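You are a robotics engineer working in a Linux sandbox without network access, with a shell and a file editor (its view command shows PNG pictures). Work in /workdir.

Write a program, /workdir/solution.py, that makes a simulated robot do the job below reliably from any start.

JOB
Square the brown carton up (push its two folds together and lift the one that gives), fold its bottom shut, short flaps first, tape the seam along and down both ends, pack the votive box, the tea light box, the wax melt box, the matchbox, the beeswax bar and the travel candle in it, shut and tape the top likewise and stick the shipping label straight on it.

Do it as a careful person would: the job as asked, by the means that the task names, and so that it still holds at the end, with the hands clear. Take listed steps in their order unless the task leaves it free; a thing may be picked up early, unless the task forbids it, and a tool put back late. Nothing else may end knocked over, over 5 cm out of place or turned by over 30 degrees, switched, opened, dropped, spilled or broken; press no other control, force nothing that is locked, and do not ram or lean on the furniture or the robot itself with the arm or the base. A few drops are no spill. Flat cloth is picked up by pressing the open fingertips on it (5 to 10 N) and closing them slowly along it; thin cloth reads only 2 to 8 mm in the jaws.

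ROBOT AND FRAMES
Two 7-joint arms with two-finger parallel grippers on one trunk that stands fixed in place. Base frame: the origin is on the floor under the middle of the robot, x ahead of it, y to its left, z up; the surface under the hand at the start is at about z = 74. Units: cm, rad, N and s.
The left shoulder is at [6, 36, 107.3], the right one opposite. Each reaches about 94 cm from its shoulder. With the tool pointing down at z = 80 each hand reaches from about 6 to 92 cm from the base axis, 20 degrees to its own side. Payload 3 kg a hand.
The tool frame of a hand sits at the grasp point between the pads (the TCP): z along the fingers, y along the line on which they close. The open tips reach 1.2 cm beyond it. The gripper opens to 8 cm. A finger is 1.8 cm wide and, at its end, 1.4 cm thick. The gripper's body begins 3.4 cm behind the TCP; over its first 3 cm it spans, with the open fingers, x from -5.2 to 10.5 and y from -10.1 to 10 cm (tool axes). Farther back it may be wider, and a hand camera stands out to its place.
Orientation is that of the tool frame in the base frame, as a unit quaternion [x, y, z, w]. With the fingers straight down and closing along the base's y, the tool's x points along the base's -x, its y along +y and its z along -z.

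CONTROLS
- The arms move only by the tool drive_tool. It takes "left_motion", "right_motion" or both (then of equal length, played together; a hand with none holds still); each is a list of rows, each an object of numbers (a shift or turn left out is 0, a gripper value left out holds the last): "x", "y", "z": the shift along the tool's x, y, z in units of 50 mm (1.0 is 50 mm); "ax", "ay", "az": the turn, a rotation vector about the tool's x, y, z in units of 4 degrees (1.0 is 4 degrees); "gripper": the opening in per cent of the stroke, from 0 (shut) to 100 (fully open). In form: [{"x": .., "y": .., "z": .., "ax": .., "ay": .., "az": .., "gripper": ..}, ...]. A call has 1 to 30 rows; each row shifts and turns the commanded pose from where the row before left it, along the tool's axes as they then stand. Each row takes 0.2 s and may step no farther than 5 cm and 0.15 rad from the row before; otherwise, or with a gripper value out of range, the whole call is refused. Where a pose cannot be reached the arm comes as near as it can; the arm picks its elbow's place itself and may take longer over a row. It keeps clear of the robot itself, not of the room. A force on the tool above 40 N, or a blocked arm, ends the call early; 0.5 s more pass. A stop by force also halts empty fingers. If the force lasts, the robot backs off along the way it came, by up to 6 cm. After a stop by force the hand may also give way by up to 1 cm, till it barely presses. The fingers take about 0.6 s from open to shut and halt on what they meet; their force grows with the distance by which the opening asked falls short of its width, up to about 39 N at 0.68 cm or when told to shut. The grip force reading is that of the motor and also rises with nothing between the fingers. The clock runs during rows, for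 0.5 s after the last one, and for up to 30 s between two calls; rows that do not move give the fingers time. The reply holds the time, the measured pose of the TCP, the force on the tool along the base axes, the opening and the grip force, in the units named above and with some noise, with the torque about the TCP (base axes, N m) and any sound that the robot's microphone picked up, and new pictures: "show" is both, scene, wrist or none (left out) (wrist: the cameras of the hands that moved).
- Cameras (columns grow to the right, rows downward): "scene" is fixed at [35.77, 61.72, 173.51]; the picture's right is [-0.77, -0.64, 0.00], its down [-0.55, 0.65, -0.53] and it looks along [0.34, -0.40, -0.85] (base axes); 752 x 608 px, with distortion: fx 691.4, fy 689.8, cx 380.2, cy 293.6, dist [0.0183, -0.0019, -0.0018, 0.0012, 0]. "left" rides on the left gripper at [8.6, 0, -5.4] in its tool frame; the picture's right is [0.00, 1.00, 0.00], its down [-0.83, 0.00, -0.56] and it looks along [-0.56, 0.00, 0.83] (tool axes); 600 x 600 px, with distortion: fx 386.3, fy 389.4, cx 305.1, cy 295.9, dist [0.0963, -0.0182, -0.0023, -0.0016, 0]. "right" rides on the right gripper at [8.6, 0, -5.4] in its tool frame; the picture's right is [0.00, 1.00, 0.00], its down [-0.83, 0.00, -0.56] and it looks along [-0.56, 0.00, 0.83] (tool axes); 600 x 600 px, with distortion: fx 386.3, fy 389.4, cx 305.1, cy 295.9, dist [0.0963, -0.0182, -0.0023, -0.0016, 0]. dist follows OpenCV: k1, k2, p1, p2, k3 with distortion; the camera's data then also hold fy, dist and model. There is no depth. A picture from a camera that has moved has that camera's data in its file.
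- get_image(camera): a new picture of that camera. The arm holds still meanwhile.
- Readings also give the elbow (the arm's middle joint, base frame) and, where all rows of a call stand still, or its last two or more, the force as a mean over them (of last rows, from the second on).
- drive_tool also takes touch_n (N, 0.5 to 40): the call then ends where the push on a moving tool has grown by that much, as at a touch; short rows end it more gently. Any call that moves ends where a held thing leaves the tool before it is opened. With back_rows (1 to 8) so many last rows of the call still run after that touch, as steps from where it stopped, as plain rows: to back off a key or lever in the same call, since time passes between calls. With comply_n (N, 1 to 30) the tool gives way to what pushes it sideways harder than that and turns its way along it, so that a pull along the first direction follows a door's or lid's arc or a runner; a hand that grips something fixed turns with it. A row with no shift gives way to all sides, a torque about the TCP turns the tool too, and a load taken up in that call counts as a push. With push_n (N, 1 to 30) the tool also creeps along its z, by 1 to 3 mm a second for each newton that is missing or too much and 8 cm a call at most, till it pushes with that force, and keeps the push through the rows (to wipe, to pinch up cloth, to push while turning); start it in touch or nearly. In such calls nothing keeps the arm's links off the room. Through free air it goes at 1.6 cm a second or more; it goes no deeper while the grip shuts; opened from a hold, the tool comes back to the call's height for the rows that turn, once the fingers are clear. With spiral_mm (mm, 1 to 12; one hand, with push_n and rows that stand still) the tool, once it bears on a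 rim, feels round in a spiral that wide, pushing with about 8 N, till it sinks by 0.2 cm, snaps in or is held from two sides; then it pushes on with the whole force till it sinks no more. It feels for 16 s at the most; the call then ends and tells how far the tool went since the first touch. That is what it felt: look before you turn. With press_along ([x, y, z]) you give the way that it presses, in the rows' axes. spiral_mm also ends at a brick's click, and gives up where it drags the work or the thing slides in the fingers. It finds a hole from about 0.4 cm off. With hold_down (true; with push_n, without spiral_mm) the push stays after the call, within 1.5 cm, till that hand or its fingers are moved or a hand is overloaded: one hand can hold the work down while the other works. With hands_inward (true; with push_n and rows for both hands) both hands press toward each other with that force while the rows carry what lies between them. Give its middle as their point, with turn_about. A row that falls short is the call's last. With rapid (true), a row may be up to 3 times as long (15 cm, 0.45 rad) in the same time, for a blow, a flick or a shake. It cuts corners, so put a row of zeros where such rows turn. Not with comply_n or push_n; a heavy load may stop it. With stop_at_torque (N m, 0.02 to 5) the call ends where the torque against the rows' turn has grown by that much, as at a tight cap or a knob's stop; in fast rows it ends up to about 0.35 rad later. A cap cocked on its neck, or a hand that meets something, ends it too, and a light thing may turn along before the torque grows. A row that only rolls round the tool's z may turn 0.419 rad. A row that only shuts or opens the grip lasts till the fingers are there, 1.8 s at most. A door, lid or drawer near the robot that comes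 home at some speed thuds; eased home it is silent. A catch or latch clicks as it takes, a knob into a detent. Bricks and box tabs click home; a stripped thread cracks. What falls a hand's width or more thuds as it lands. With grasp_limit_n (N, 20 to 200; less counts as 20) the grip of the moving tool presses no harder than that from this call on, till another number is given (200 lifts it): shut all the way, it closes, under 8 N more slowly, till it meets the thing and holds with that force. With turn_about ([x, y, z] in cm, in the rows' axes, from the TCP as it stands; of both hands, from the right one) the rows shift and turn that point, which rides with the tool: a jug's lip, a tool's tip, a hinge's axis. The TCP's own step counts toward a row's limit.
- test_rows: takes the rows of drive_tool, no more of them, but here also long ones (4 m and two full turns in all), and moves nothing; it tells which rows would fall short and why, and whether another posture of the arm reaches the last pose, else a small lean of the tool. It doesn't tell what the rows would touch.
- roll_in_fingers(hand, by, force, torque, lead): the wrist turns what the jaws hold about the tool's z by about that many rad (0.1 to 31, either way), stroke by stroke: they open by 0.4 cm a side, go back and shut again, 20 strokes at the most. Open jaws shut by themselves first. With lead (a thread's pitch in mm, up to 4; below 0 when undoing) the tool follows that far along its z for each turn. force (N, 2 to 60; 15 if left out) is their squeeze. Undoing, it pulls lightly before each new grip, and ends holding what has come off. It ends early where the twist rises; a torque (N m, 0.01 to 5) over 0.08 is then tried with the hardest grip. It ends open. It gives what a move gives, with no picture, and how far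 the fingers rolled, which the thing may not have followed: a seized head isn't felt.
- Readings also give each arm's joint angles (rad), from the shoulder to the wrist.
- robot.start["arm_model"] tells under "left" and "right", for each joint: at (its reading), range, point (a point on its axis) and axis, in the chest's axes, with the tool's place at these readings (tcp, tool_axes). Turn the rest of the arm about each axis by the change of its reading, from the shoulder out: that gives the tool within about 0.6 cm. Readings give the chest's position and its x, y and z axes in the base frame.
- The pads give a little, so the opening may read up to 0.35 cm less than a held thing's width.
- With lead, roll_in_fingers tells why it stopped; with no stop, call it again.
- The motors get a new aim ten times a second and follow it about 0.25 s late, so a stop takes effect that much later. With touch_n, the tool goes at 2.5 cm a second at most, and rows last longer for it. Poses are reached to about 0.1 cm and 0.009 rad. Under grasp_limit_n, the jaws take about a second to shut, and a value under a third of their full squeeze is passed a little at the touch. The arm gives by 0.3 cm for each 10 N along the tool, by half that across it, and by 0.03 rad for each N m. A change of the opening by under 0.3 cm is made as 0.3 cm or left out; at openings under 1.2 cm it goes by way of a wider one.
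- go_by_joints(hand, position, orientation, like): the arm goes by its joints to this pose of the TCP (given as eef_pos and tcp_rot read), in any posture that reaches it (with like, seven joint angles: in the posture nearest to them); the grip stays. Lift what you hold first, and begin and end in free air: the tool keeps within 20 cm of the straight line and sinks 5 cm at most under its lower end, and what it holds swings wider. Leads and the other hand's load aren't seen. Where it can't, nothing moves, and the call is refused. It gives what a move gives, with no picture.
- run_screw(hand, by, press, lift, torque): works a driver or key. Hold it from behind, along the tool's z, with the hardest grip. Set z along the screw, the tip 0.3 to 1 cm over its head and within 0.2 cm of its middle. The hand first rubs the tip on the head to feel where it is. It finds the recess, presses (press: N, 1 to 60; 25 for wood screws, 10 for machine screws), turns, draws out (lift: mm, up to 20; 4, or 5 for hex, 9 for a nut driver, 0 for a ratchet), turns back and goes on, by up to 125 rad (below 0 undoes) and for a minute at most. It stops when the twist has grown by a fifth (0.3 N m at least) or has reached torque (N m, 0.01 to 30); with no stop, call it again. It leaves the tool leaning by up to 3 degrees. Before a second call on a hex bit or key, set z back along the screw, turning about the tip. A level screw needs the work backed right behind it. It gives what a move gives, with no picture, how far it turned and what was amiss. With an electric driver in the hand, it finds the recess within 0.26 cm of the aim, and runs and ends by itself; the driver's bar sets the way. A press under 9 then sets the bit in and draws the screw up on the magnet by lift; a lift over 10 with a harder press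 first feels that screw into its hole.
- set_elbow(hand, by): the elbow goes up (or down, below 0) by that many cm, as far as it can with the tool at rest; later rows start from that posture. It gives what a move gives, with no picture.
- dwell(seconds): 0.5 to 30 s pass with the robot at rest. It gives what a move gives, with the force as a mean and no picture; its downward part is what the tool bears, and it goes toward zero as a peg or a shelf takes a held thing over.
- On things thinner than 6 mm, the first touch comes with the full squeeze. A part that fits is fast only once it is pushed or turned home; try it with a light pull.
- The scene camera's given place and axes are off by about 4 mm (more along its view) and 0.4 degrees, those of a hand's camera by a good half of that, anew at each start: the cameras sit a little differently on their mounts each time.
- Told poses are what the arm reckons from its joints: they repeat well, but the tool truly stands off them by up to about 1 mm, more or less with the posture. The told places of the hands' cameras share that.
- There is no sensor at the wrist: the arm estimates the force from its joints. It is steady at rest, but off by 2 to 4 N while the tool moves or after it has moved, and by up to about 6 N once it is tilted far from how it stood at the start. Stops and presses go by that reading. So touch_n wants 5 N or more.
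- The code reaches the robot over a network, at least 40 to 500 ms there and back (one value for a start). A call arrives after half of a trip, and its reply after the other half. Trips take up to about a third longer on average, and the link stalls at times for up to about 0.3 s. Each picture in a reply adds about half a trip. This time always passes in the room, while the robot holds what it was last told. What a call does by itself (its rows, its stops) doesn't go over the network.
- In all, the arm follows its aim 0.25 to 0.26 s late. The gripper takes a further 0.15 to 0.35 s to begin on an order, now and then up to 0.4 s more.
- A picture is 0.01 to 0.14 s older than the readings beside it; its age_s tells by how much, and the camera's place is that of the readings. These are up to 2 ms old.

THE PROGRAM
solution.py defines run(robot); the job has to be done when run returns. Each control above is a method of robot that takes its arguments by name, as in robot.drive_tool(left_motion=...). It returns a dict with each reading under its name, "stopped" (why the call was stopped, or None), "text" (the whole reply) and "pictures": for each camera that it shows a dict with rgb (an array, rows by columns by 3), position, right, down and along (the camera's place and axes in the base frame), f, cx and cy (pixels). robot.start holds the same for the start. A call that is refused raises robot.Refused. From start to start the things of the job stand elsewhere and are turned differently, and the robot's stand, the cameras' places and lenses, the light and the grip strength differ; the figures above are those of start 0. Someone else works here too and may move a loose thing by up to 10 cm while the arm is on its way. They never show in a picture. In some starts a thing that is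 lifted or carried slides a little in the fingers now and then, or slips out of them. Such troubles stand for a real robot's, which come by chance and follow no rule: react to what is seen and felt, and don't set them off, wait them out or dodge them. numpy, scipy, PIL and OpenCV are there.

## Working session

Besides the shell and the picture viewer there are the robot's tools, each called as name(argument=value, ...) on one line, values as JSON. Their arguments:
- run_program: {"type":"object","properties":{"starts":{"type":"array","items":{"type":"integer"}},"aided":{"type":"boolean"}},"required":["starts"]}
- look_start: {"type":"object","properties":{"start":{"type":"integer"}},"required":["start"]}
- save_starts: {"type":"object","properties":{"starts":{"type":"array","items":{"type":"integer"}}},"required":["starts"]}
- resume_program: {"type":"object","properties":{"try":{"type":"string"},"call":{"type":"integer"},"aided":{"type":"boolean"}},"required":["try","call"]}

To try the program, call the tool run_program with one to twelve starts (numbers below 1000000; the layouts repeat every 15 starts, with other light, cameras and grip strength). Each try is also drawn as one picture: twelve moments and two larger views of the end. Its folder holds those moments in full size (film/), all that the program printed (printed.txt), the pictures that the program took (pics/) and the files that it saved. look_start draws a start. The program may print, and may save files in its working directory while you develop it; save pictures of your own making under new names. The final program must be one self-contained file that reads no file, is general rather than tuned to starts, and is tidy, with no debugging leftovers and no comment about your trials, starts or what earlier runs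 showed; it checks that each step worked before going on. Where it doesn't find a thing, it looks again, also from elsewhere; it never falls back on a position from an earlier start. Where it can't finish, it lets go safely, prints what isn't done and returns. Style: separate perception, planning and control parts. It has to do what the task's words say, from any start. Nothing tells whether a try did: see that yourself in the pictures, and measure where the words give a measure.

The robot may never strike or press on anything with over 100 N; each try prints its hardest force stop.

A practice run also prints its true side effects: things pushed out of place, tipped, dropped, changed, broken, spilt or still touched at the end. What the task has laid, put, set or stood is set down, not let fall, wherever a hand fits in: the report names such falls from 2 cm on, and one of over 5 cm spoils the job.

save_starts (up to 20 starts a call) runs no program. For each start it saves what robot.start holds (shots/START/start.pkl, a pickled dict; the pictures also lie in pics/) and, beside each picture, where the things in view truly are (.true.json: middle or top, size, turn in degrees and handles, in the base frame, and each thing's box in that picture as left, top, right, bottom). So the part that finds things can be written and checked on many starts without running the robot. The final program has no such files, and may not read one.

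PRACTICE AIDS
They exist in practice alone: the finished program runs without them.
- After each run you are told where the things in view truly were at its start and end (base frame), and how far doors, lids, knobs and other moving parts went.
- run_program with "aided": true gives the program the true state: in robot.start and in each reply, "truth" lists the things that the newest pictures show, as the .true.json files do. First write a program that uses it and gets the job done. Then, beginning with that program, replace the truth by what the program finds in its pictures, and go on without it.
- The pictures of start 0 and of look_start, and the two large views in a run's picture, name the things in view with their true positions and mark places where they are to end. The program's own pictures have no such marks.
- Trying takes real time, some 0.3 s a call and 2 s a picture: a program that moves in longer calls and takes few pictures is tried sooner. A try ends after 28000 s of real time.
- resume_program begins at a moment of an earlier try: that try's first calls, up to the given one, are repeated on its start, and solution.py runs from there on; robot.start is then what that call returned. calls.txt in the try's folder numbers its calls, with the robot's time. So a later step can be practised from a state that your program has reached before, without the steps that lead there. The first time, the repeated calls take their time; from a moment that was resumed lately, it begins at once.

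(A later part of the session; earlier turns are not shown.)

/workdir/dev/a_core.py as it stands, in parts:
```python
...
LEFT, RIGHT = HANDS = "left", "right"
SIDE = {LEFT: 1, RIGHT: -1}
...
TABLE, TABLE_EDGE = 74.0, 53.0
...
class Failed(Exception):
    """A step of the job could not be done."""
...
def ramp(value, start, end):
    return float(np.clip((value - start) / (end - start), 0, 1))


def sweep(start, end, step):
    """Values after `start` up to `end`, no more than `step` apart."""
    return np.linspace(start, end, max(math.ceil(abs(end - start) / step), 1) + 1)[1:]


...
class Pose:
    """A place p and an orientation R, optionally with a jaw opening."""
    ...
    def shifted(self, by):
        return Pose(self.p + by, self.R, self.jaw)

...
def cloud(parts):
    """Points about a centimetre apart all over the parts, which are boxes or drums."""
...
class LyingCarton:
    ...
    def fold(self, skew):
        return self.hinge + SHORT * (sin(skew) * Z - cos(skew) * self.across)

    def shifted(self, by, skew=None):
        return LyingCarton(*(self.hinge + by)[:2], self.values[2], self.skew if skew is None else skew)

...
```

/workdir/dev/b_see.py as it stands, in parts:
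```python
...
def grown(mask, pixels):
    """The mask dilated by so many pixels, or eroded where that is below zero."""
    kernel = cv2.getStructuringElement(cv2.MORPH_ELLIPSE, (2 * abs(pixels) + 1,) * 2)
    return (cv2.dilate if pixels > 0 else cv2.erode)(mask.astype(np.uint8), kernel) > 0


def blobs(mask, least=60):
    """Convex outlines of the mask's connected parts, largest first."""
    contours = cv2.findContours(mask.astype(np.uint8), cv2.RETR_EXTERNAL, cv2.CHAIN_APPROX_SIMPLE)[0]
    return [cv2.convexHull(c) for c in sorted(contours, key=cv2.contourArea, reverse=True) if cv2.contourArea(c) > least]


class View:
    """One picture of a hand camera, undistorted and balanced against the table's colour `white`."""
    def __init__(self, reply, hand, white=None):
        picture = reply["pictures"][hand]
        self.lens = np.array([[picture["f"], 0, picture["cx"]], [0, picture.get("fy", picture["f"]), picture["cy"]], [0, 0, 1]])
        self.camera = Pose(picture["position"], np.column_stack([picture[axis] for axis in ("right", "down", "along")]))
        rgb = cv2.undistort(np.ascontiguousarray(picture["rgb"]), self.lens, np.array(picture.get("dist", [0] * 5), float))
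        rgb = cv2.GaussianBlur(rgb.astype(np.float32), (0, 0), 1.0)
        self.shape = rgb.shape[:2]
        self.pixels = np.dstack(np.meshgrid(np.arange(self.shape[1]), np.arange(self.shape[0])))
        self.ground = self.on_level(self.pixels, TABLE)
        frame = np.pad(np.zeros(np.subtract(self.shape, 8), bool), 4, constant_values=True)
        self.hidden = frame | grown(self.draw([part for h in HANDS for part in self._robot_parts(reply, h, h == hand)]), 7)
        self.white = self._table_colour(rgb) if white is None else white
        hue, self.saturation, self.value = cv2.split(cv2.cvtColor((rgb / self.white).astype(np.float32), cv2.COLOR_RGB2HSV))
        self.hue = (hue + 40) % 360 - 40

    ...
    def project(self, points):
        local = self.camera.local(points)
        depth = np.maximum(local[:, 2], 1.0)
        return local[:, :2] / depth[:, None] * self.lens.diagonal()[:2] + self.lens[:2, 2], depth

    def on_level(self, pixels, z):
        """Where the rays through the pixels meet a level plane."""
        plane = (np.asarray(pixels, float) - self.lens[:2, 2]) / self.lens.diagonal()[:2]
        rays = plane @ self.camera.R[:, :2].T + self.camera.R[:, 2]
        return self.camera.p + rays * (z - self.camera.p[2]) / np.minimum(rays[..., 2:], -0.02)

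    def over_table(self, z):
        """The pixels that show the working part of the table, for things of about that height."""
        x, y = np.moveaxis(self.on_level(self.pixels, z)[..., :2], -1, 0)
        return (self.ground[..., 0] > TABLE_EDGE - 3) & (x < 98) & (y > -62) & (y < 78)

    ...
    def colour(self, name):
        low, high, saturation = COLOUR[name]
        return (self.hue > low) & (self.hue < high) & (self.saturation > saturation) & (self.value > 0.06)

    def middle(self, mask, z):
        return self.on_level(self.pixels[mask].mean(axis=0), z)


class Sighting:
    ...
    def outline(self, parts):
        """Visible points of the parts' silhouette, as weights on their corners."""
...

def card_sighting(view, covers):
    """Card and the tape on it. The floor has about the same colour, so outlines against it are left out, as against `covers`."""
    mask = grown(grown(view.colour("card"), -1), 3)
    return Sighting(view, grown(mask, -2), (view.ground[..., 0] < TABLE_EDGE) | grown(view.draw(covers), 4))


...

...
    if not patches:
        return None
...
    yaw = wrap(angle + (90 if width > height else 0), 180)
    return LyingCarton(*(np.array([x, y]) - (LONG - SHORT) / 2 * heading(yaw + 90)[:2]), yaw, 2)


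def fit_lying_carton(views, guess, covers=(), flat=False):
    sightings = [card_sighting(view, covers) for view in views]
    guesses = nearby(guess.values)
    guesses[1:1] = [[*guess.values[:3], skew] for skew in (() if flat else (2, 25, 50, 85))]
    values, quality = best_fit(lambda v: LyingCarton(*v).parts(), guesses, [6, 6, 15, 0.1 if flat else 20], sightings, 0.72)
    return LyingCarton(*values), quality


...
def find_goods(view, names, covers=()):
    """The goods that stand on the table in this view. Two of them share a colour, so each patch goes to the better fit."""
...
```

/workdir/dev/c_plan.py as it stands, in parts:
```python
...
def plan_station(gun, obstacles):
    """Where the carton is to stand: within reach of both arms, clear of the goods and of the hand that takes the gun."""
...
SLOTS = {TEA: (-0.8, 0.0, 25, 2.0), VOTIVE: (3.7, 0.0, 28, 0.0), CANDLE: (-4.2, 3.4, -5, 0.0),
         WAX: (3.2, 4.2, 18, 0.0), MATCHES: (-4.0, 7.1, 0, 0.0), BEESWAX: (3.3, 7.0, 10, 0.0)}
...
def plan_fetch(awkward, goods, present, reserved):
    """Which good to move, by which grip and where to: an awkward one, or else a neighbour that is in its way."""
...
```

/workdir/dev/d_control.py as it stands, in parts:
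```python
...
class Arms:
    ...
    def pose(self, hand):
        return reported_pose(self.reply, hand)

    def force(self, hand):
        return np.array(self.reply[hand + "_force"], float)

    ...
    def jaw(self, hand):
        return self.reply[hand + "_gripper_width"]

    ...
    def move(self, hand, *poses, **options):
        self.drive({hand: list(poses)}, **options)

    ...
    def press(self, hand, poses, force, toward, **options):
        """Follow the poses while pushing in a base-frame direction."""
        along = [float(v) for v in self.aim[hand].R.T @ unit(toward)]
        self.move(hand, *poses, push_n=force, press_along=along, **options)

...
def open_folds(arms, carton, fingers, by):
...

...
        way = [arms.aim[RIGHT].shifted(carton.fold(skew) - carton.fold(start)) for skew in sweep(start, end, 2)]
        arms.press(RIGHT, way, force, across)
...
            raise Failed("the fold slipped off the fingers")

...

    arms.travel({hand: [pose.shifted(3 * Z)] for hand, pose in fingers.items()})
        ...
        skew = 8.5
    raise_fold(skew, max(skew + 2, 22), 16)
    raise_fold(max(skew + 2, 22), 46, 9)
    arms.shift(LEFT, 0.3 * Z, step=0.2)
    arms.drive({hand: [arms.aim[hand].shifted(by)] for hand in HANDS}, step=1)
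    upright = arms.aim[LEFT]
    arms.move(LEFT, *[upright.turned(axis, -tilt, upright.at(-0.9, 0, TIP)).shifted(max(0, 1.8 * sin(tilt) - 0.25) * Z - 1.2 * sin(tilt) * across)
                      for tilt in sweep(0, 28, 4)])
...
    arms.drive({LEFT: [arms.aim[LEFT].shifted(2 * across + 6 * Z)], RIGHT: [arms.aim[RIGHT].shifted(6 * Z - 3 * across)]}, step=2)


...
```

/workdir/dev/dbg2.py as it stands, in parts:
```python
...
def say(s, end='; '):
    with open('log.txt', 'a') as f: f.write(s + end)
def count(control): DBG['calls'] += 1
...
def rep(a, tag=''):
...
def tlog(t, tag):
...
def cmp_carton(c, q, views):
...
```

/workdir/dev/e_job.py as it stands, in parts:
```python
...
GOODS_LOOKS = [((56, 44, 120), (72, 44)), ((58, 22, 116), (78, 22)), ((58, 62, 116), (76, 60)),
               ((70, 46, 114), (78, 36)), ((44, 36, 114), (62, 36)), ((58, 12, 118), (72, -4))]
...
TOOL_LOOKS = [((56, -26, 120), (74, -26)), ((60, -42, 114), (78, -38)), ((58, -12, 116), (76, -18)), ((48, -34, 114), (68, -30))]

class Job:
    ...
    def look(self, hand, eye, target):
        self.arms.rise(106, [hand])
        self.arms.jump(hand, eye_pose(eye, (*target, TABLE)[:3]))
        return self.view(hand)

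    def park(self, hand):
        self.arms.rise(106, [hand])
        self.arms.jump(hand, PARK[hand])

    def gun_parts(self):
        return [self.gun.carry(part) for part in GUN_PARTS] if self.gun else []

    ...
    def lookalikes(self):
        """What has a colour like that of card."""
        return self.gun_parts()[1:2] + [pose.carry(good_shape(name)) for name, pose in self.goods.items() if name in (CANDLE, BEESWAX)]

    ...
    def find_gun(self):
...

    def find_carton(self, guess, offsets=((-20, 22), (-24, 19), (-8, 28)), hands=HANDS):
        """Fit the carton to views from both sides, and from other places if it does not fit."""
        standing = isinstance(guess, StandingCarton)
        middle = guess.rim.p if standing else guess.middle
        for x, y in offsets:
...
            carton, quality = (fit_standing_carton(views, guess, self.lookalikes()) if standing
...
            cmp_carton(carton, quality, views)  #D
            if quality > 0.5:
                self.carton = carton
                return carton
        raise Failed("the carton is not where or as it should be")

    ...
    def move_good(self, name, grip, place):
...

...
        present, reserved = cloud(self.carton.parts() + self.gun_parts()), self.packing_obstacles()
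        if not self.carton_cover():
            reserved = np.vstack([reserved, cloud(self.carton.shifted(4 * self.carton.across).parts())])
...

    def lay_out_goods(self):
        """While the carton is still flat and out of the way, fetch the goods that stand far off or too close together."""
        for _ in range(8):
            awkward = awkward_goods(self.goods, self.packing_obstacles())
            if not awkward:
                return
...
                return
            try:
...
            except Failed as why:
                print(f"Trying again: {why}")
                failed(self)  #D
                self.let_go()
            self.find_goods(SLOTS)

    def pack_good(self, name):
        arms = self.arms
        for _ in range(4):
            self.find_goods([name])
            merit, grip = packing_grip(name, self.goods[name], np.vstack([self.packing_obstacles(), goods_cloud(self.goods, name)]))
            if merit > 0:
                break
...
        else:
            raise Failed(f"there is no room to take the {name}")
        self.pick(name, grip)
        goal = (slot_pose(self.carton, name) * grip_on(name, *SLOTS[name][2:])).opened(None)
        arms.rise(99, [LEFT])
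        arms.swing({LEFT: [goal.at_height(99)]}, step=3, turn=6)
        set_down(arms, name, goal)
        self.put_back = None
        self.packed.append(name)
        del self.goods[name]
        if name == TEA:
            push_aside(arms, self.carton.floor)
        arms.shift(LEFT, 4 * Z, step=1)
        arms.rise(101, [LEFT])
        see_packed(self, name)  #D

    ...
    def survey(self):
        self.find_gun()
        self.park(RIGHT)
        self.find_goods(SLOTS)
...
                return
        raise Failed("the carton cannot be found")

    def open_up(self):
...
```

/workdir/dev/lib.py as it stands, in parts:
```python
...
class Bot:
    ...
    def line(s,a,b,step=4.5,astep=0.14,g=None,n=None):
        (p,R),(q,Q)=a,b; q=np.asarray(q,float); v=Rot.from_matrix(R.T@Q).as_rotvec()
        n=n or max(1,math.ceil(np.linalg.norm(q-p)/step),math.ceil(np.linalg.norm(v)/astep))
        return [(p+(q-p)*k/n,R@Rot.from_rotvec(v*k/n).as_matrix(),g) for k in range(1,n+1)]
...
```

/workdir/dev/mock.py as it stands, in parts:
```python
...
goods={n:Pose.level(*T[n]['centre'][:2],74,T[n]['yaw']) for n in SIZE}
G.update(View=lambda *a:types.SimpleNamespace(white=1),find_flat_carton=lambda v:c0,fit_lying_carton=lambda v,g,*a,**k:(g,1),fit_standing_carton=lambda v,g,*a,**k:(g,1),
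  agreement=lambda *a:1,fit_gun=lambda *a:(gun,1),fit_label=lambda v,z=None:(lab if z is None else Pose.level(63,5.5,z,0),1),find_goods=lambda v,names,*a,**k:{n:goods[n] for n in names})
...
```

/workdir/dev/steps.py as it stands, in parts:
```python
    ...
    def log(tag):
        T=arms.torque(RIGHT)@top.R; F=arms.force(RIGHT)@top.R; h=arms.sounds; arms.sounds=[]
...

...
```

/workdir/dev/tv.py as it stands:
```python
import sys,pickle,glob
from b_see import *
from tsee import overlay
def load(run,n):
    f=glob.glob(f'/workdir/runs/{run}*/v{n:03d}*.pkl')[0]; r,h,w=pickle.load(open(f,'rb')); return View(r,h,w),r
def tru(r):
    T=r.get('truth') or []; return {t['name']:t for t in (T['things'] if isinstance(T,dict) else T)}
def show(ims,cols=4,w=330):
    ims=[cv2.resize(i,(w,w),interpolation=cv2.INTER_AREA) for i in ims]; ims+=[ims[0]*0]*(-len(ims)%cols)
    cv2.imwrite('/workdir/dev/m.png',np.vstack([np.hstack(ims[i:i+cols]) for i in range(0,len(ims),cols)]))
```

```bash
cd /workdir/dev; python - <<'E'
import re
def sub(f,a,b,n=1):
    s=open(f).read(); assert s.count(a)>=1,(f,a); open(f,'w').write(s.replace(a,b) if n==0 else s.replace(a,b,n))
sub('d_control.py','''    def raise_fold(start, end, force=None):
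        way = [arms.aim[RIGHT].shifted(carton.fold(skew) - carton.fold(start)) for skew in sweep(start, end, 2)]
        if force:
            arms.press(RIGHT, way, force, across)
        else:
            arms.move(RIGHT, *way)
        if (arms.aim[RIGHT].p - way[-1].p) @ across > 2.5:
            raise Failed("the fold slipped off the fingers")
''','''    def raise_fold(start, end, force):
        way = [arms.aim[RIGHT].shifted(carton.fold(skew) - carton.fold(start)) for skew in sweep(start, end, 2)]
        arms.press(RIGHT, way, force, across)
        rep(arms, f"fold {end} {(arms.aim[RIGHT].p - way[-1].p) @ across:.1f}")  #D
        if (arms.aim[RIGHT].p - way[-1].p) @ across > 3.5:
            raise Failed("the fold slipped off the fingers")

    def at_fold(skew):
        lane = (fingers[RIGHT].p - carton.hinge) @ axis
        return Pose(carton.fold(skew) + by + lane * axis - across + (0.6 - ramp(skew, 50, 80)) * Z, fingers[RIGHT].R)
''')
sub('d_control.py','''    raise_fold(48, 80, 8)
    raise_fold(80, 92)
    raise_fold(92, 44)
''','''    arms.move(RIGHT, *map(at_fold, sweep(50, 92, 2)))
    rep(arms, "fold 92")  #D
    arms.move(RIGHT, *map(at_fold, sweep(92, 46, 3)))
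''')
sub('b_see.py','''def find_flat_carton(views):
    """A first guess of the flat carton from the largest patches of plain card."""
    points = []
    for view in views:
        plain = grown(view.colour("card") & ~view.colour("tape") & (view.ground[..., 0] > TABLE_EDGE) & view.over_table(TABLE), -4)
        points += [view.on_level(outline[:, 0], TABLE + 1) for outline in blobs(plain, 5000)]
    if not points:
        return None
    (x, y), (width, height), angle = cv2.minAreaRect(np.vstack(points)[:, :2].astype(np.float32))
''','''def find_flat_carton(view):
    """A first guess of the flat carton from the largest patch of plain card."""
    x, y, _ = np.moveaxis(view.ground, -1, 0)
    plain = view.colour("card") & ~view.colour("tape") & (x > TABLE_EDGE) & (np.abs(y) < 55) & view.over_table(TABLE)
    patches = blobs(grown(grown(grown(grown(plain, -1), 4), -8), 5), 5000)
    if not patches:
        return None
    (x, y), (width, height), angle = cv2.minAreaRect(view.on_level(patches[0][:, 0], TABLE + 1)[:, :2].astype(np.float32))
''')
sub('e_job.py','''        views = [self.look(LEFT, *GOODS_LOOKS[0]), self.look(RIGHT, *TOOL_LOOKS[0])]
        self.find_gun()
        self.find_goods(SLOTS)
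        guess = find_flat_carton(views) or find_flat_carton([self.look(LEFT, *GOODS_LOOKS[-1])])
        if not guess:
            raise Failed("the carton cannot be found")
        self.find_carton(fit_lying_carton(views, guess, self.lookalikes(), flat=True)[0], flat=True)
        self.station = plan_station(self.gun, cloud(self.gun_parts()))
        self.park(RIGHT)
''','''        self.find_gun()
        self.park(RIGHT)
        self.find_goods(SLOTS)
        for eye, target in CARTON_LOOKS:
            view = self.look(LEFT, eye, target)
            guess = find_flat_carton(view)
            carton, quality = fit_lying_carton([view], guess, self.lookalikes(), flat=True) if guess else (None, 0.0)
            cmp_carton(carton, quality, [view]) if guess else None  #D
            if quality > 0.6:
                self.carton, self.station = carton, plan_station(self.gun, cloud(self.gun_parts()))
                return
        raise Failed("the carton cannot be found")
''')
sub('e_job.py','''TOOL_LOOKS =''','''CARTON_LOOKS = [((54, 14, 122), (72, 7)), ((52, 28, 120), (70, 18)), ((58, 6, 118), (74, -4))]
TOOL_LOOKS =''')
sub('e_job.py','''offsets=((-20, 22), (-22, 12), (-8, 28)), hands=HANDS, flat=False):''','''offsets=((-20, 22), (-24, 19), (-8, 28)), hands=HANDS):''')
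sub('e_job.py','''            views = [self.look(hand, (middle[0] + x, middle[1] + SIDE[hand] * y, max(middle[2] + 23, 112)), middle - 3 * Z) for hand in hands]
''','''            eyes = {hand: (max(middle[0] + x, 40), np.clip(middle[1], 0, 16) + SIDE[hand] * y, max(middle[2] + 23, 112)) for hand in hands}
            views = [self.look(hand, eye, middle - 3 * Z) for hand, eye in eyes.items()]
''')
sub('e_job.py','''else fit_lying_carton(views, guess, self.lookalikes(), flat))''','''else fit_lying_carton(views, guess, self.lookalikes()))''')
sub('e_job.py','''            try:
                self.make_reachable(awkward)
            except Failed as why:
                print(f"Trying again: {why}")
''','''            fetch = self.plan_fetch(awkward)
            if not fetch:
                return
            try:
                self.move_good(*fetch)
            except Failed as why:
                print(f"Trying again: {why}")
''')
sub('e_job.py','''    def make_reachable(self, awkward):
        """Move one good, so that those named come nearer to being ready for packing."""''','''    def plan_fetch(self, awkward):
        """The move of one good that brings those named nearer to being ready for packing."""''')
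sub('e_job.py','''        self.move_good(*plan_fetch(awkward, self.goods, present, reserved))''','''        return plan_fetch(awkward, self.goods, present, reserved)''')
sub('e_job.py','''            self.make_reachable([name])
        else:''','''            fetch = self.plan_fetch([name])
            if not fetch:
                raise Failed(f"there is no way to take the {name}")
            self.move_good(*fetch)
        else:''')
sub('c_plan.py','''    raise Failed(f"there is no way to take the {awkward[0]}")''','''    return None''')
sub('dbg2.py','''    say(tag + ' ' + ' '.join(f"{h[0].upper()}{a.pose(h).p.round(1).tolist()}F{a.force(h).round().astype(int).tolist()}w{a.jaw(h):.1f}" for h in HANDS).replace(', ', ','))''',
'''    say(tag + ' ' + ' '.join((f"{h[0].upper()}{a.pose(h).p.round(1).tolist()}" if not tag else '') + f"F{a.force(h).round().astype(int).tolist()}w{a.jaw(h):.1f}" for h in HANDS).replace(', ', ','))''')
E
sed -i 's/find_flat_carton=lambda v:c0/find_flat_carton=lambda v:c0/' mock.py
python build.py; python mock.py 9 | tail -5
```

```text
1821 lines
The carton is packed, taped and labelled.
503 calls 988 s
```

run_program(starts=[0,2,9], aided=true)

```text
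start 0: the program ran to its end; ended at 862 s after 450 calls; force stops 0; side effects: pc lights on the floor; pc candle on the floor; picture: runs/063_start0/film.png
truly, at the start (base frame, cm): brown carton middle [65.7, 14.7, 74.2], turned -67.0 degrees; votive box middle [60.0, 33.2, 76.1], turned 134.0 degrees; brown carton inside top [61.6, 12.9, 82.3], turned -67.0 degrees; tea light box middle [83.7, 56.4, 75.7], turned -113.0 degrees; wax melt box middle [70.6, 45.7, 75.4], turned 22.0 degrees; matchbox middle [72.3, 35.0, 74.9], turned -101.0 degrees; beeswax bar middle [84.7, 29.0, 75.1], turned 24.0 degrees; travel candle middle [54.7, 49.6, 75.8], turned 47.0 degrees; shipping label middle [84.8, -36.6, 81.5], turned -86.0 degrees; brown carton back bottom flap middle [63.5, -3.6, 75.1], turned to 0.0 degrees (shut 90.0, open 0.0); brown carton back wall middle [72.0, 0.0, 75.1], turned to 178.0 degrees (shut 90.0, open 0.0); brown carton front bottom flap middle [57.3, 11.1, 74.2], turned to 0.0 degrees (shut 90.0, open 0.0); brown carton left bottom flap middle [56.5, 14.0, 74.8], turned to 0.0 degrees (shut 90.0, open 0.0); brown carton back top flap middle [80.4, 3.5, 75.1], turned to 0.0 degrees (shut 90.0, open 0.0); brown carton left wall middle [64.5, 17.4, 74.8], turned to 2.0 degrees (shut 90.0, open 0.0); red tape gun middle [80.3, -19.6, 76.9], turned -4.0 degrees
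truly, at the end (base frame, cm): shipping label middle [84.8, -36.6, 81.5], turned -86.0 degrees
truly, parts that move: brown carton back bottom flap turns from 90 (shut) to 0 (open) degrees: 0 at the start, -2.8 to 90.3 on the way, 90 at the end; brown carton back wall turns from 90 (shut) to 0 (open) degrees: 178 at the start, 45 to 178 on the way, 92.3 at the end; brown carton front bottom flap turns from 90 (shut) to 0 (open) degrees: 0 at the start, -1.5 to 90.3 on the way, 90 at the end; brown carton left bottom flap turns from 90 (shut) to 0 (open) degrees: 0 at the start, 0 to 125.4 on the way, 89.7 at the end; brown carton back top flap turns from 90 (shut) to 0 (open) degrees: 0 at the start, -89.8 to 90.3 on the way, 90.3 at the end; brown carton left wall turns from 90 (shut) to 0 (open) degrees: 2 at the start, 2 to 111 on the way, 87.7 at the end; brown carton right bottom flap turns from 90 (shut) to 0 (open) degrees: -0 at the start, -0 to 119.8 on the way, 89.8 at the end; brown carton left top flap turns from 90 (shut) to 0 (open) degrees: 0 at the start, 0 to 118.5 on the way, 90 at the end
Trying again: no tape was laid on the near wall
Trying again: the carton is not where or as it should be
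Stopped: the carton is not where or as it should be. Not done: shut and tape the top; stick the label on.

start 2: the program ran to its end; ended at 968 s after 492 calls; force stops 0; side effects: pc matches on the floor; pc lights on the floor; picture: runs/063_start2/film.png
truly, at the start (base frame, cm): brown carton middle [68.4, 16.9, 74.2], turned -76.0 degrees; votive box middle [72.4, 55.6, 76.1], turned 105.0 degrees; brown carton inside top [64.1, 15.8, 82.3], turned -76.0 degrees; tea light box middle [83.7, 33.5, 75.7], turned 95.0 degrees; wax melt box middle [77.0, 46.0, 75.4], turned -102.0 degrees; matchbox middle [86.3, 49.3, 74.9], turned -145.0 degrees; beeswax bar middle [73.1, 35.5, 75.1], turned -20.0 degrees; travel candle middle [59.3, 40.7, 75.8], turned -84.0 degrees; shipping label middle [76.7, -35.9, 81.5], turned -87.0 degrees; brown carton back bottom flap middle [63.4, -0.8, 75.1], turned to 0.0 degrees (shut 90.0, open 0.0); brown carton front bottom flap middle [59.5, 14.7, 74.2], turned to 0.0 degrees (shut 90.0, open 0.0); brown carton back wall middle [72.2, 1.4, 75.1], turned to 178.0 degrees (shut 90.0, open 0.0); brown carton left bottom flap middle [59.2, 17.7, 74.8], turned to 0.0 degrees (shut 90.0, open 0.0); brown carton left wall middle [67.7, 19.8, 74.8], turned to 2.0 degrees (shut 90.0, open 0.0); red tape gun middle [74.2, -17.2, 76.9], turned 14.0 degrees; brown carton back top flap middle [81.1, 3.5, 75.1], turned to 0.0 degrees (shut 90.0, open 0.0)
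truly, at the end (base frame, cm): brown carton middle [34.3, 15.4, 5.2], turned -175.0 degrees; brown carton inside top [35.0, 7.5, 10.2], turned -175.0 degrees; shipping label middle [76.7, -35.9, 81.5], turned -87.0 degrees
truly, parts that move: brown carton back bottom flap turns from 90 (shut) to 0 (open) degrees: 0 at the start, -2.6 to 90.3 on the way, 90 at the end; brown carton front bottom flap turns from 90 (shut) to 0 (open) degrees: 0 at the start, -1.5 to 90.3 on the way, 90 at the end; brown carton back wall turns from 90 (shut) to 0 (open) degrees: 178 at the start, 45 to 178 on the way, 92.3 at the end; brown carton left bottom flap turns from 90 (shut) to 0 (open) degrees: 0 at the start, 0 to 118 on the way, 89.7 at the end; brown carton left wall turns from 90 (shut) to 0 (open) degrees: 2 at the start, 2 to 109.9 on the way, 87.7 at the end; brown carton back top flap turns from 90 (shut) to 0 (open) degrees: 0 at the start, -90.3 to 90.3 on the way, 90.3 at the end; brown carton right bottom flap turns from 90 (shut) to 0 (open) degrees: -0 at the start, -0 to 118.4 on the way, 89.8 at the end; brown carton left top flap turns from 90 (shut) to 0 (open) degrees: 0 at the start, 0 to 117.8 on the way, 90 at the end
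Trying again: things are not where they were near the tea light box
Trying again: no tape was laid on the near wall
Trying again: the carton is not where or as it should be
Stopped: right hand out of reach, approached as far as the arm can: row 8 (row 8: the arm would meet the robot's body; short by 0.8 cm and 0.087 rad). Not done: shut and tape the top; stick the label on.

start 9: the program ran to its end; ended at 102 s after 69 calls; force stops 0; side effects: pc votive on the floor; pc melts on the floor; pc votive was dropped, not set down; pc melts was dropped, not set down; votive box was let fall 71 cm into its place; wax melt box was let fall 70 cm into its place; picture: runs/063_start9/film.png
truly, at the start (base frame, cm): brown carton middle [72.4, 9.9, 74.2], turned -88.0 degrees; votive box middle [57.7, 26.8, 76.1], turned -109.0 degrees; brown carton inside top [67.9, 9.7, 82.3], turned -88.0 degrees; tea light box middle [72.0, 38.0, 75.7], turned -92.0 degrees; wax melt box middle [80.5, 40.4, 75.4], turned -44.0 degrees; matchbox middle [91.1, 33.8, 74.9], turned 81.0 degrees; beeswax bar middle [91.1, 16.7, 75.1], turned 94.0 degrees; travel candle middle [71.1, 47.2, 75.8], turned 75.0 degrees; shipping label middle [77.5, -44.0, 81.5], turned -90.0 degrees; brown carton left bottom flap middle [63.6, 12.6, 74.8], turned to 0.0 degrees (shut 90.0, open 0.0); brown carton front bottom flap middle [63.3, 9.5, 74.2], turned to 0.0 degrees (shut 90.0, open 0.0); brown carton back bottom flap middle [63.9, -6.4, 75.1], turned to 0.0 degrees (shut 90.0, open 0.0); brown carton left wall middle [72.3, 12.9, 74.8], turned to 2.0 degrees (shut 90.0, open 0.0); brown carton right bottom flap middle [64.4, -9.4, 74.5], turned to -0.0 degrees (shut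 90.0, open 0.0)
truly, at the end (base frame, cm): brown carton inside top [67.9, 9.7, 82.3], turned -88.0 degrees; tea light box middle [72.0, 38.0, 75.7], turned -92.0 degrees; matchbox middle [91.1, 33.8, 74.9], turned 81.0 degrees; beeswax bar middle [91.1, 16.7, 75.1], turned 94.0 degrees; travel candle middle [71.1, 47.2, 75.8], turned 75.0 degrees; shipping label middle [77.5, -44.0, 81.5], turned -90.0 degrees; brown carton left bottom flap middle [63.6, 12.6, 74.8], turned to 0.0 degrees (shut 90.0, open 0.0); brown carton front bottom flap middle [63.3, 9.5, 74.2], turned to 0.0 degrees (shut 90.0, open 0.0); brown carton back bottom flap middle [63.9, -6.4, 75.1], turned to 0.0 degrees (shut 90.0, open 0.0); brown carton left wall middle [72.3, 12.9, 74.8], turned to 2.0 degrees (shut 90.0, open 0.0); brown carton back wall middle [73.0, -6.1, 75.1], turned to 178.0 degrees (shut 90.0, open 0.0); brown carton right bottom flap middle [64.4, -9.4, 74.5], turned to -0.0 degrees (shut 90.0, open 0.0)
truly, parts that move: brown carton left bottom flap turns from 90 (shut) to 0 (open) degrees: 0 at the start, 0 to 0 on the way, 0 at the end; brown carton front bottom flap turns from 90 (shut) to 0 (open) degrees: 0 at the start, 0 to 0 on the way, 0 at the end; brown carton back bottom flap turns from 90 (shut) to 0 (open) degrees: 0 at the start, 0 to 0 on the way, 0 at the end; brown carton left wall turns from 90 (shut) to 0 (open) degrees: 2 at the start, 2 to 2 on the way, 2 at the end; brown carton right bottom flap turns from 90 (shut) to 0 (open) degrees: -0 at the start, -0 to -0 on the way, -0 at the end; brown carton left top flap turns from 90 (shut) to 0 (open) degrees: 0 at the start, 0 to 0 on the way, 0 at the end; brown carton front top flap turns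 from 90 (shut) to 0 (open) degrees: 0 at the start, 0 to 0 on the way, 0 at the end; brown carton back wall turns from 90 (shut) to 0 (open) degrees: 178 at the start, 178 to 178 on the way, 178 at the end
Trying again: the votive box cannot be found
Stopped: the votive box and the wax melt box cannot be found. Not done: lay the goods out; square the carton up; stand it bottom up; shut and tape the bottom; turn the carton over; pack the goods; shut and tape the top; stick the label on.
```

```bash
cd /workdir; for k in 0 2 9; do echo; echo "== $k"; cat runs/063_start$k/log.txt; done
```

```text
== 0

[0] find: gun e-0.4,-0.1,1 q0.78; C@8 q1.00 70.0,4.8,23,2 e0.0,0.2,0,0; 
[8] lay: 
[8] square: C@12 q0.88 70.1,4.5,23,1 e0.1,-0.1,0,-1; confirm 1.00; fold 22 -0.5 F[-6,13,3]w0.0 F[5,-10,3]w0.0; fold 46 -0.3 F[-2,6,0]w0.0 F[1,-4,1]w0.0; fold 92 F[-1,2,-2]w0.0 F[1,-1,2]w0.0; C@36 q0.80 69.0,-4.7,23,43 e0.0,0.3,0,-2; confirm 1.00; C@60 q0.87 69.4,-5.4,23,78 e0.0,0.2,0,-1; 
[60] stand: C@64 q0.84 69.4,-5.4,23,78 e0.1,0.1,0,-2; confirm 0.94; C@81 q0.94 63.4,7.9,1,79,2,4,1,1 e0.2,-0.0,1 th78 b0f0l0r0; 
[81] shut: C@85 q0.94 63.4,7.9,1,79,2,4,1,1 e0.2,0.0,1 th78 b0f0l0r0; confirm 0.99; C@99 q0.86 63.5,8.0,-3,87,87,2,78,-2 e0.2,0.0,1 th87 b-2f-2l66r63; confirm 0.97; C@120 q0.87 63.6,7.4,-5,88,86,94,90,88 e0.1,0.1,0 th88 b90f90l90r90; gun q0.79; gun q0.81; touch -0.3 12.4,-5.29 T-0.3 Fz-6 ; far wall 11.9,-5.01 T-1.1 Fz-6 r; bite 1.0 10.9,1.11 T-0.9 Fz1 rr; top 9.6,1.30 T-0.0 Fz2 rr; top 9.4,1.31 T0.2 Fz0 rr; top 8.7,1.30 T0.2 Fz0 rrr; top 4.8,1.31 T0.2 Fz2 rrrr; along the seam -10.3,1.46 T-0.0 Fz1 rrrrrrrrrrr; near -12.9,-1.16 T0.4 Fz-5 r; near wall -12.8,-5.12 T0.4 Fz-4 rr; cut 10 -12.7,-5.37 T0.7 Fz-6 ; C@171 q0.76 63.9,7.5,-4,88,92,92,90,90 e0.2,-0.0,0 th88 b90f90l90r90; 
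[171] turn: C@175 q0.74 63.9,7.5,-4,88,93,94,90,91 e0.2,-0.0,0 th88 b90f90l90r90; confirm 1.00; C@195 q0.96 63.6,7.8,1,92,1,4,0,1 e0.2,0.0,1 th88 b0f0l0r0; 
[195] pack: C@199 q0.93 63.6,7.8,1,92,1,4,0,2 e0.2,-0.0,1 th88 b0f0l0r0; confirm 1.00; C@214 q0.98 63.2,7.6,1,92,0,-57,0,-55 e0.3,-0.1,1 th88 b-53f-54l-0r0; tea e0.1,0.1,-0; !229 set_down<pack_good<pack: stopped in row 9 (left hand): the arm was blocked (forearm on something outside); the commanded pose is now the measured one; down tea 0.73 F-1 w4.1; in [0.7,-3.5,1.7] y1 t0; vot e-0.0,0.3,0; down vot 0.03 F-0 w4.7; in [0.3,3.6,2.1] y-0 t0; tra e0.1,0.0,0; down tra -0.09 F1 w5.5; in [0.0,-4.3,5.2] y18 t0; wax e-0.0,0.3,0; down wax -0.09 F1 w4.9; in [-0.1,3.2,5.6] y-0 t0; mat e0.1,-0.0,-0; down mat -0.02 F1 w3.8; in [-0.1,-4.1,8.0] y-0 t0; bee e-0.0,-0.1,-1; down bee -0.08 F1 w3.0; in [-0.1,3.4,8.1] y-0 t0; 
[333] shut: C@339 q0.94 63.3,7.5,1,92,0,-57,1,-54 e0.3,-0.1,1 th88 b-53f-54l1r0; confirm 0.94; C@355 q0.96 63.0,7.5,1,92,88,-57,78,-54 e0.1,-0.1,-0 th88 b-53f-54l62r68; confirm 1.00; C@376 q1.00 62.9,6.9,0,93,82,95,90,94 e-0.2,-0.3,0 th88 b90f90l90r90; gun q0.84; gun q0.82; touch 0.0 12.6,-5.36 T-0.4 Fz-7 ; far wall 12.1,-5.09 T-1.1 Fz-5 r; bite 1.0 11.0,0.85 T-1.2 Fz-3 srrr; top 10.7,0.79 T-1.2 Fz-3 srrr; top 10.4,0.82 T-1.2 Fz-1 w2.3 srrr; top 9.8,0.88 T-1.3 Fz-0 w2.4 srrr; top 6.4,1.17 T-1.7 Fz6 w2.8 srrr; along the seam -10.5,0.13 T0.1 Fz-7 srrrrsttt; near -9.7,-1.06 T0.3 Fz-5 ; near wall -9.7,-5.09 T0.3 Fz-6 ; 
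FAILED@411 no tape was laid on the near wall shut_and_tape:1749 lay:1237 down_near_wall:1284;  L[62.8,13.2,80.1]F[1,0,-1]w8.0 R[34.9,5.8,83.1]F[3,1,-6]w2.2; C@424 q0.42 62.8,-22.1,-2,86,86,96,89,88; C@428 q0.39 63.2,-23.1,-4,89,88,96,90,91; C@432 q0.30 64.2,-20.5,1,90,87,96,90,89; 
FAILED@432 the carton is not where or as it should be shut_and_tape:1745 shut:1719;  L[57.6,25.4,109.8]F[0,1,0]w8.0 R[57.6,-11.6,109.7]F[-1,2,1]w8.0; C@439 q0.40 63.3,-22.0,0,90,87,89,87,97; C@443 q0.37 55.8,-22.7,-4,91,87,81,85,66; C@447 q0.23 64.8,-20.8,0,89,81,96,88,86; 
FAILED@447 the carton is not where or as it should be persist:1566 shut_and_tape:1745 shut:1719;  L[57.6,25.4,109.8]F[2,0,0]w8.0 R[57.7,-11.6,109.7]F[1,1,0]w8.0; 
== 2

[0] find: gun e-0.1,0.2,1 q0.82; C@9 q0.98 70.9,6.1,14,2 e-0.1,-0.1,-0,-0; 
[9] lay: mat e0.2,0.1,0; down mat -0.13 F-0 w3.8; 
[26] square: C@30 q1.00 70.9,6.1,14,1 e-0.1,-0.1,-0,-1; drag [-10.   3.]; C@39 q0.98 61.5,8.8,13,1 e-0.2,-0.0,0,-1; confirm 1.00; fold 22 -0.5 F[-3,16,2]w0.0 F[3,-14,4]w0.0; fold 46 -0.6 F[-2,5,0]w0.0 F[2,-2,2]w0.0; fold 92 F[0,3,0]w0.0 F[1,-2,2]w0.0; C@64 q0.87 64.3,-2.9,13,43 e-0.1,0.1,-0,-1; confirm 1.00; C@89 q0.88 64.5,-3.7,13,78 e-0.1,-0.0,0,-1; 
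[89] stand: C@93 q0.90 64.6,-3.7,14,78 e-0.1,-0.0,1,-1; confirm 0.96; C@110 q0.94 62.2,8.7,0,78,2,2,2,1 e-0.1,-0.1,0 th79 b0f0l0r0; 
[110] shut: C@114 q0.94 62.2,8.7,0,79,1,2,2,0 e-0.1,-0.1,0 th79 b0f0l0r0; confirm 0.99; C@128 q0.85 61.9,8.8,-5,87,84,-2,78,-1 e-0.1,-0.1,-1 th87 b-2f-2l62r63; confirm 0.95; C@149 q0.91 62.7,7.8,-6,88,90,92,90,90 e-0.1,-0.2,-0 th88 b90f90l90r90; gun q0.83; gun q0.84; touch 0.0 12.7,-5.25 T-0.2 Fz-3 ; far wall 12.2,-5.04 T-1.1 Fz-2 r; bite 1.0 10.0,1.19 T0.1 Fz5 rr; top 9.7,1.18 T0.2 Fz3 rr; top 9.5,1.18 T0.0 Fz4 rrr; top 8.7,1.18 T0.1 Fz4 rrr; top 4.8,1.18 T0.5 Fz3 rrrr; along the seam -10.3,1.17 T-0.2 Fz4 rrrrrrrrrrr; near -12.8,-1.30 T0.4 Fz-1 r; near wall -12.7,-5.11 T0.3 Fz0 rr; cut 10 -12.6,-5.20 T0.6 Fz-1 ; C@201 q0.85 63.1,8.1,-5,88,88,90,90,89 e0.1,-0.1,1 th88 b90f90l90r90; 
[201] turn: C@205 q0.84 63.1,8.0,-6,87,91,90,90,89 e0.1,-0.1,0 th88 b90f90l90r90; confirm 1.00; C@225 q0.93 62.1,8.8,0,92,1,3,1,1 e0.0,-0.1,0 th88 b0f1l-0r0; 
[225] pack: C@229 q0.92 62.1,8.8,1,92,1,3,1,1 e0.0,-0.1,1 th88 b0f1l-0r0; confirm 0.95; C@244 q0.93 61.8,8.6,1,92,1,-55,1,-55 e-0.1,-0.1,-0 th88 b-54f-53l-0r0; tea e-0.0,-0.1,-0; 
FAILED@249 things are not where they were near the tea light box pack_good:1647;  L[83.6,34.8,84.0]F[0,1,1]w8.0 R[44.0,-36.0,110.0]F[0,1,1]w8.0; tea e-0.0,-0.1,-0; down tea 0.44 F-2 w4.1; in [0.6,-3.4,1.7] y0 t0; vot e0.0,0.1,0; down vot -0.03 F-1 w4.7; in [-0.0,3.6,2.1] y0 t0; tra e0.1,0.1,0; down tra -0.08 F2 w5.4; in [-0.0,-4.2,5.2] y-19 t0; wax e0.2,0.1,0; down wax -0.05 F0 w4.9; in [0.1,3.1,5.6] y0 t0; mat e0.2,0.1,-0; down mat -0.12 F1 w3.8; in [-0.0,-4.2,8.0] y0 t0; bee e-0.1,0.0,-0; down bee -0.09 F1 w3.0; in [-0.0,3.2,8.1] y-1 t0; 
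[370] shut: C@376 q0.94 62.0,8.4,-0,92,1,-55,4,-55 e-0.0,-0.1,-0 th88 b-53f-53l1r0; confirm 0.97; C@392 q0.94 61.2,8.5,-0,92,87,-54,78,-55 e-0.2,-0.1,-0 th88 b-53f-53l62r67; confirm 0.98; C@413 q1.00 61.5,7.7,-1,93,83,88,90,95 e-0.2,-0.4,-0 th88 b90f90l90r90; gun q0.82; gun q0.84; touch -0.3 12.6,-5.33 T-0.5 Fz-5 r; far wall 11.9,-5.05 T-1.1 Fz-5 r; bite 1.0 11.0,0.91 T-1.1 Fz1 srrr; top 10.7,0.93 T-1.1 Fz3 srrr; top 10.5,0.95 T-1.3 Fz3 w2.3 srrr; top 9.8,1.00 T-1.2 Fz2 w2.4 srrr; top 6.2,1.22 T-1.6 Fz9 w2.8 srrr; along the seam -10.4,0.20 T0.2 Fz-2 srrrrsttt; near -12.3,-1.06 T0.2 Fz-3 ; near wall -12.3,-5.10 T0.3 Fz-2 ; 
FAILED@450 no tape was laid on the near wall shut_and_tape:1749 lay:1237 down_near_wall:1284;  L[61.7,13.9,81.6]F[0,-1,1]w8.0 R[31.0,7.1,83.0]F[-2,-1,-2]w2.2; C@463 q0.21 61.0,-10.1,-10,94,78,-35,78,-68; C@467 q0.21 62.1,6.0,-3,88,17,-37,-49,-72; C@471 q0.21 64.6,-21.6,-7,81,87,91,88,88; 
FAILED@471 the carton is not where or as it should be shut_and_tape:1745 shut:1719;  L[56.2,26.1,109.8]F[0,-1,1]w8.0 R[56.2,-10.8,109.8]F[0,0,2]w8.0; C@478 q0.19 55.0,-22.3,1,81,81,87,85,64; C@482 q0.20 62.9,9.3,-8,98,22,8,-6,-1; C@486 q0.64 40.6,9.5,6,91,83,88,90,95; !488 shut_long_flaps: right hand out of reach, approached as far as the arm can: row 8 (row 8: the arm would meet the robot's body; short by 0.8 cm and ; 
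FAILED@488 right hand out of reach, approached as far as the arm can: row 8 (row  persist:1566 shut_and_tape:1745 shut:1726 shut_long_flaps:1177 swing:1009 travel:996;  L[40.2,13.2,100.1]F[0,0,0]w8.0 R[26.5,-1.7,95.7]F[0,0,2]w4.5; 
== 9

[0] find: gun e0.3,-0.3,0 q0.85; C@8 q1.00 72.5,-1.1,2,2 e-0.3,-0.1,0,0; 
[8] lay: vot e-0.0,0.4,0; down vot -0.06 F-1 w4.7; 
FAILED@36 the votive box cannot be found lay_out_goods:1632;  L[63.8,5.3,112.9]F[0,1,-2]w8.0 R[44.0,-36.0,110.0]F[1,0,0]w8.0; wax e-0.3,0.1,1; down wax 0.06 F-1 w4.9; 
FAILED@66 the votive box and the wax melt box cannot be found persist:1566 lay_out_goods:1632;  L[63.7,5.5,112.8]F[1,0,-1]w8.0 R[44.0,-35.9,114.0]F[1,1,0]w8.0; 
```

```bash
cd /workdir/dev; grep -o "touch.*cut[^;]*" ../runs/060_start1/log.txt | cut -c1-420; python - <<'E'
from tv import *
from layouts import truth
tiles=[]
for k in range(15):
    s=pickle.load(open(f'../shots/{k+15}/start.pkl','rb')); S=2.2
    xs,ys=np.meshgrid(np.arange(115,40,-1/S),np.arange(90,-65,-1/S),indexing='ij'); P=np.dstack([xs,ys,xs*0+74]).reshape(-1,3)
    out=np.zeros((*xs.shape,3),np.uint8)
    for c in ('right','left','scene'):
        p=s['pictures'][c]; R=np.column_stack([p[a] for a in('right','down','along')]); L=(P-p['position'])@R
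        K=np.array([[p['f'],0,p['cx']],[0,p.get('fy',p['f']),p['cy']],[0,0,1]]); im=cv2.undistort(np.ascontiguousarray(p['rgb']),K,np.array(p.get('dist',[0]*5),float))
        uv=(L[:,:2]/np.maximum(L[:,2:],1)*K.diagonal()[:2]+K[:2,2]).reshape(*xs.shape,2).astype(np.float32)
        w=cv2.remap(im,uv[...,0],uv[...,1],cv2.INTER_AREA)[...,::-1]; m=w.sum(2)>0
        if c=='scene': m&=out.sum(2)==0
        out[m]=w[m]
    for y in (80,70,60,50): cv2.line(out,(int((90-y)*S),0),(int((90-y)*S),12),(0,255,255),1)
    for x in (50,60): cv2.line(out,(0,int((115-x)*S)),(12,int((115-x)*S)),(0,255,255),1)
    cv2.putText(out,str(k),(300,20),0,0.6,(0,255,255),2); tiles.append(out)
tiles.append(out*0)
cv2.imwrite('m.png',np.vstack([np.hstack(tiles[i:i+4]) for i in range(0,16,4)]))
E
```

```text
grep: ../runs/060_start1/log.txt: No such file or directory
```

View /workdir/dev/m.png

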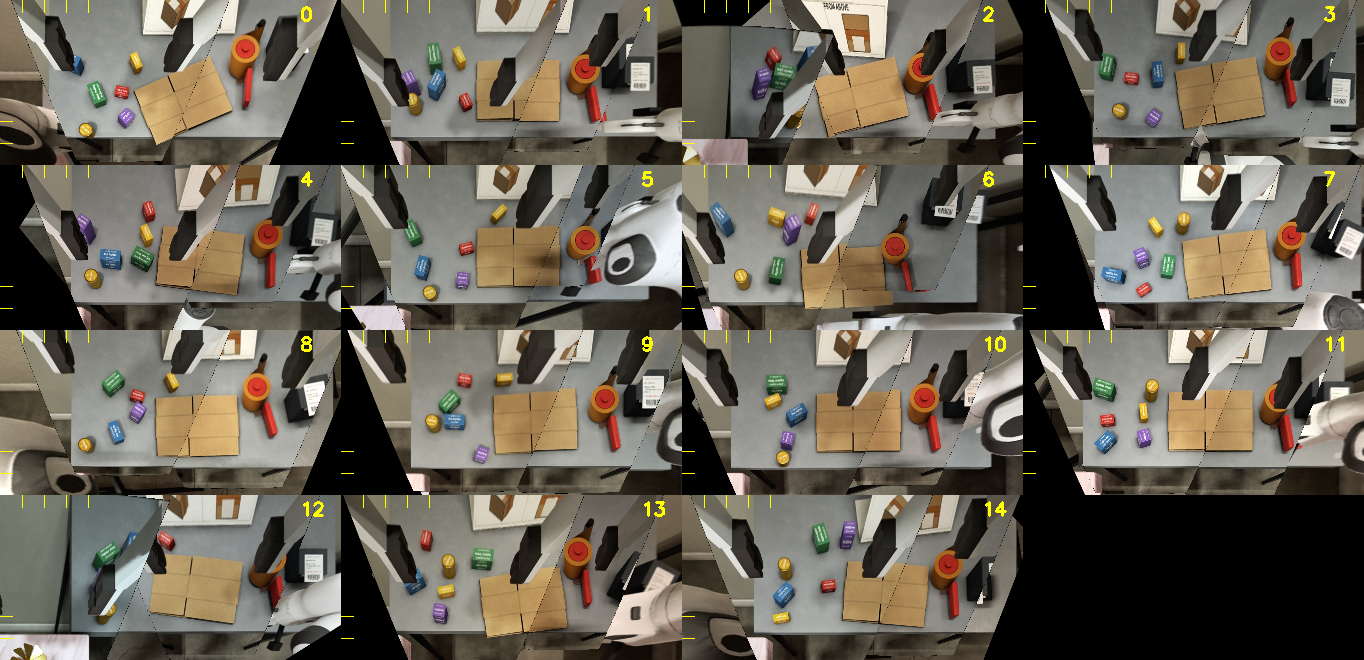

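```bash
cd /workdir/dev; cat > ed.py <<'E'
def sub(f,a,b,n=1):
    s=open('/workdir/dev/'+f).read(); assert s.count(a)>=1,(f,a); open('/workdir/dev/'+f,'w').write(s.replace(a,b) if n==0 else s.replace(a,b,n))
E
python - <<'E'
from ed import sub
sub('b_see.py','''        hue, self.saturation, self.value = cv2.split(cv2.cvtColor((rgb / self.white).astype(np.float32), cv2.COLOR_RGB2HSV))
''','''        self.rgb = (rgb / self.white).astype(np.float32)
        hue, self.saturation, self.value = cv2.split(cv2.cvtColor(self.rgb, cv2.COLOR_RGB2HSV))
''')
sub('b_see.py','''def card_sighting(view, covers):''','''def find_table_end(view):
    """The y at which the table ends on the left: the first sharp line that runs away from the robot, or the view's end."""
    ys = np.arange(48, 86, 0.5)
    points = np.array([[x, y, TABLE] for y in ys for x in range(55, 92)])
    column, row = np.clip(np.round(view.project(points)[0]), 0, np.subtract(view.shape[::-1], 1)).astype(int).T
    colours = np.log(view.rgb[row, column] + 0.05).reshape(len(ys), -1, 3)
    seen = ~view.hidden[row, column].reshape(len(ys), -1)
    for k in range(len(ys) - 3):
        steps = np.abs(colours[k + 3] - colours[k]).max(axis=1)[seen[k] & seen[k + 3]]
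        if len(steps) < 12 or np.percentile(steps, 30) > 0.1:
            return ys[k + 2]
    return ys[-1]


def card_sighting(view, covers):''')
E
python - <<'E'
from tv import *
import glob
for run,n in (('063_start0',5),('063_start2',5),('063_start9',5),('062_start6',3),('062_start9',3),('060_start1',3)):
    f=sorted(glob.glob(f'/workdir/runs/{run}/v*l.pkl'))[0]; r,h,w=pickle.load(open(f,'rb')); print(run,find_table_end(View(r,h,w)))
o={}
for k in range(35):
    s=pickle.load(open(f'../shots/{k}/start.pkl','rb')); o.setdefault(k%15,[]).append(find_table_end(View(s,LEFT)))
print({k:[float(x) for x in v] for k,v in o.items()})
E
```

```text
063_start0 68.0
063_start2 67.5
063_start9 57.5
062_start6 78.0
062_start9 57.5
060_start1 67.5
{0: [68.0, 67.5, 67.5], 1: [67.5, 65.0, 67.5], 2: [63.0, 49.0, 67.5], 3: [58.0, 57.5, 49.0], 4: [57.5, 50.0, 58.0], 5: [67.5, 67.0], 6: [78.0, 78.0], 7: [57.5, 57.5], 8: [57.5, 57.5], 9: [57.5, 58.0], 10: [67.0, 67.5], 11: [49.0, 49.0], 12: [57.0, 57.5], 13: [67.5, 68.0], 14: [57.5, 57.0]}
```

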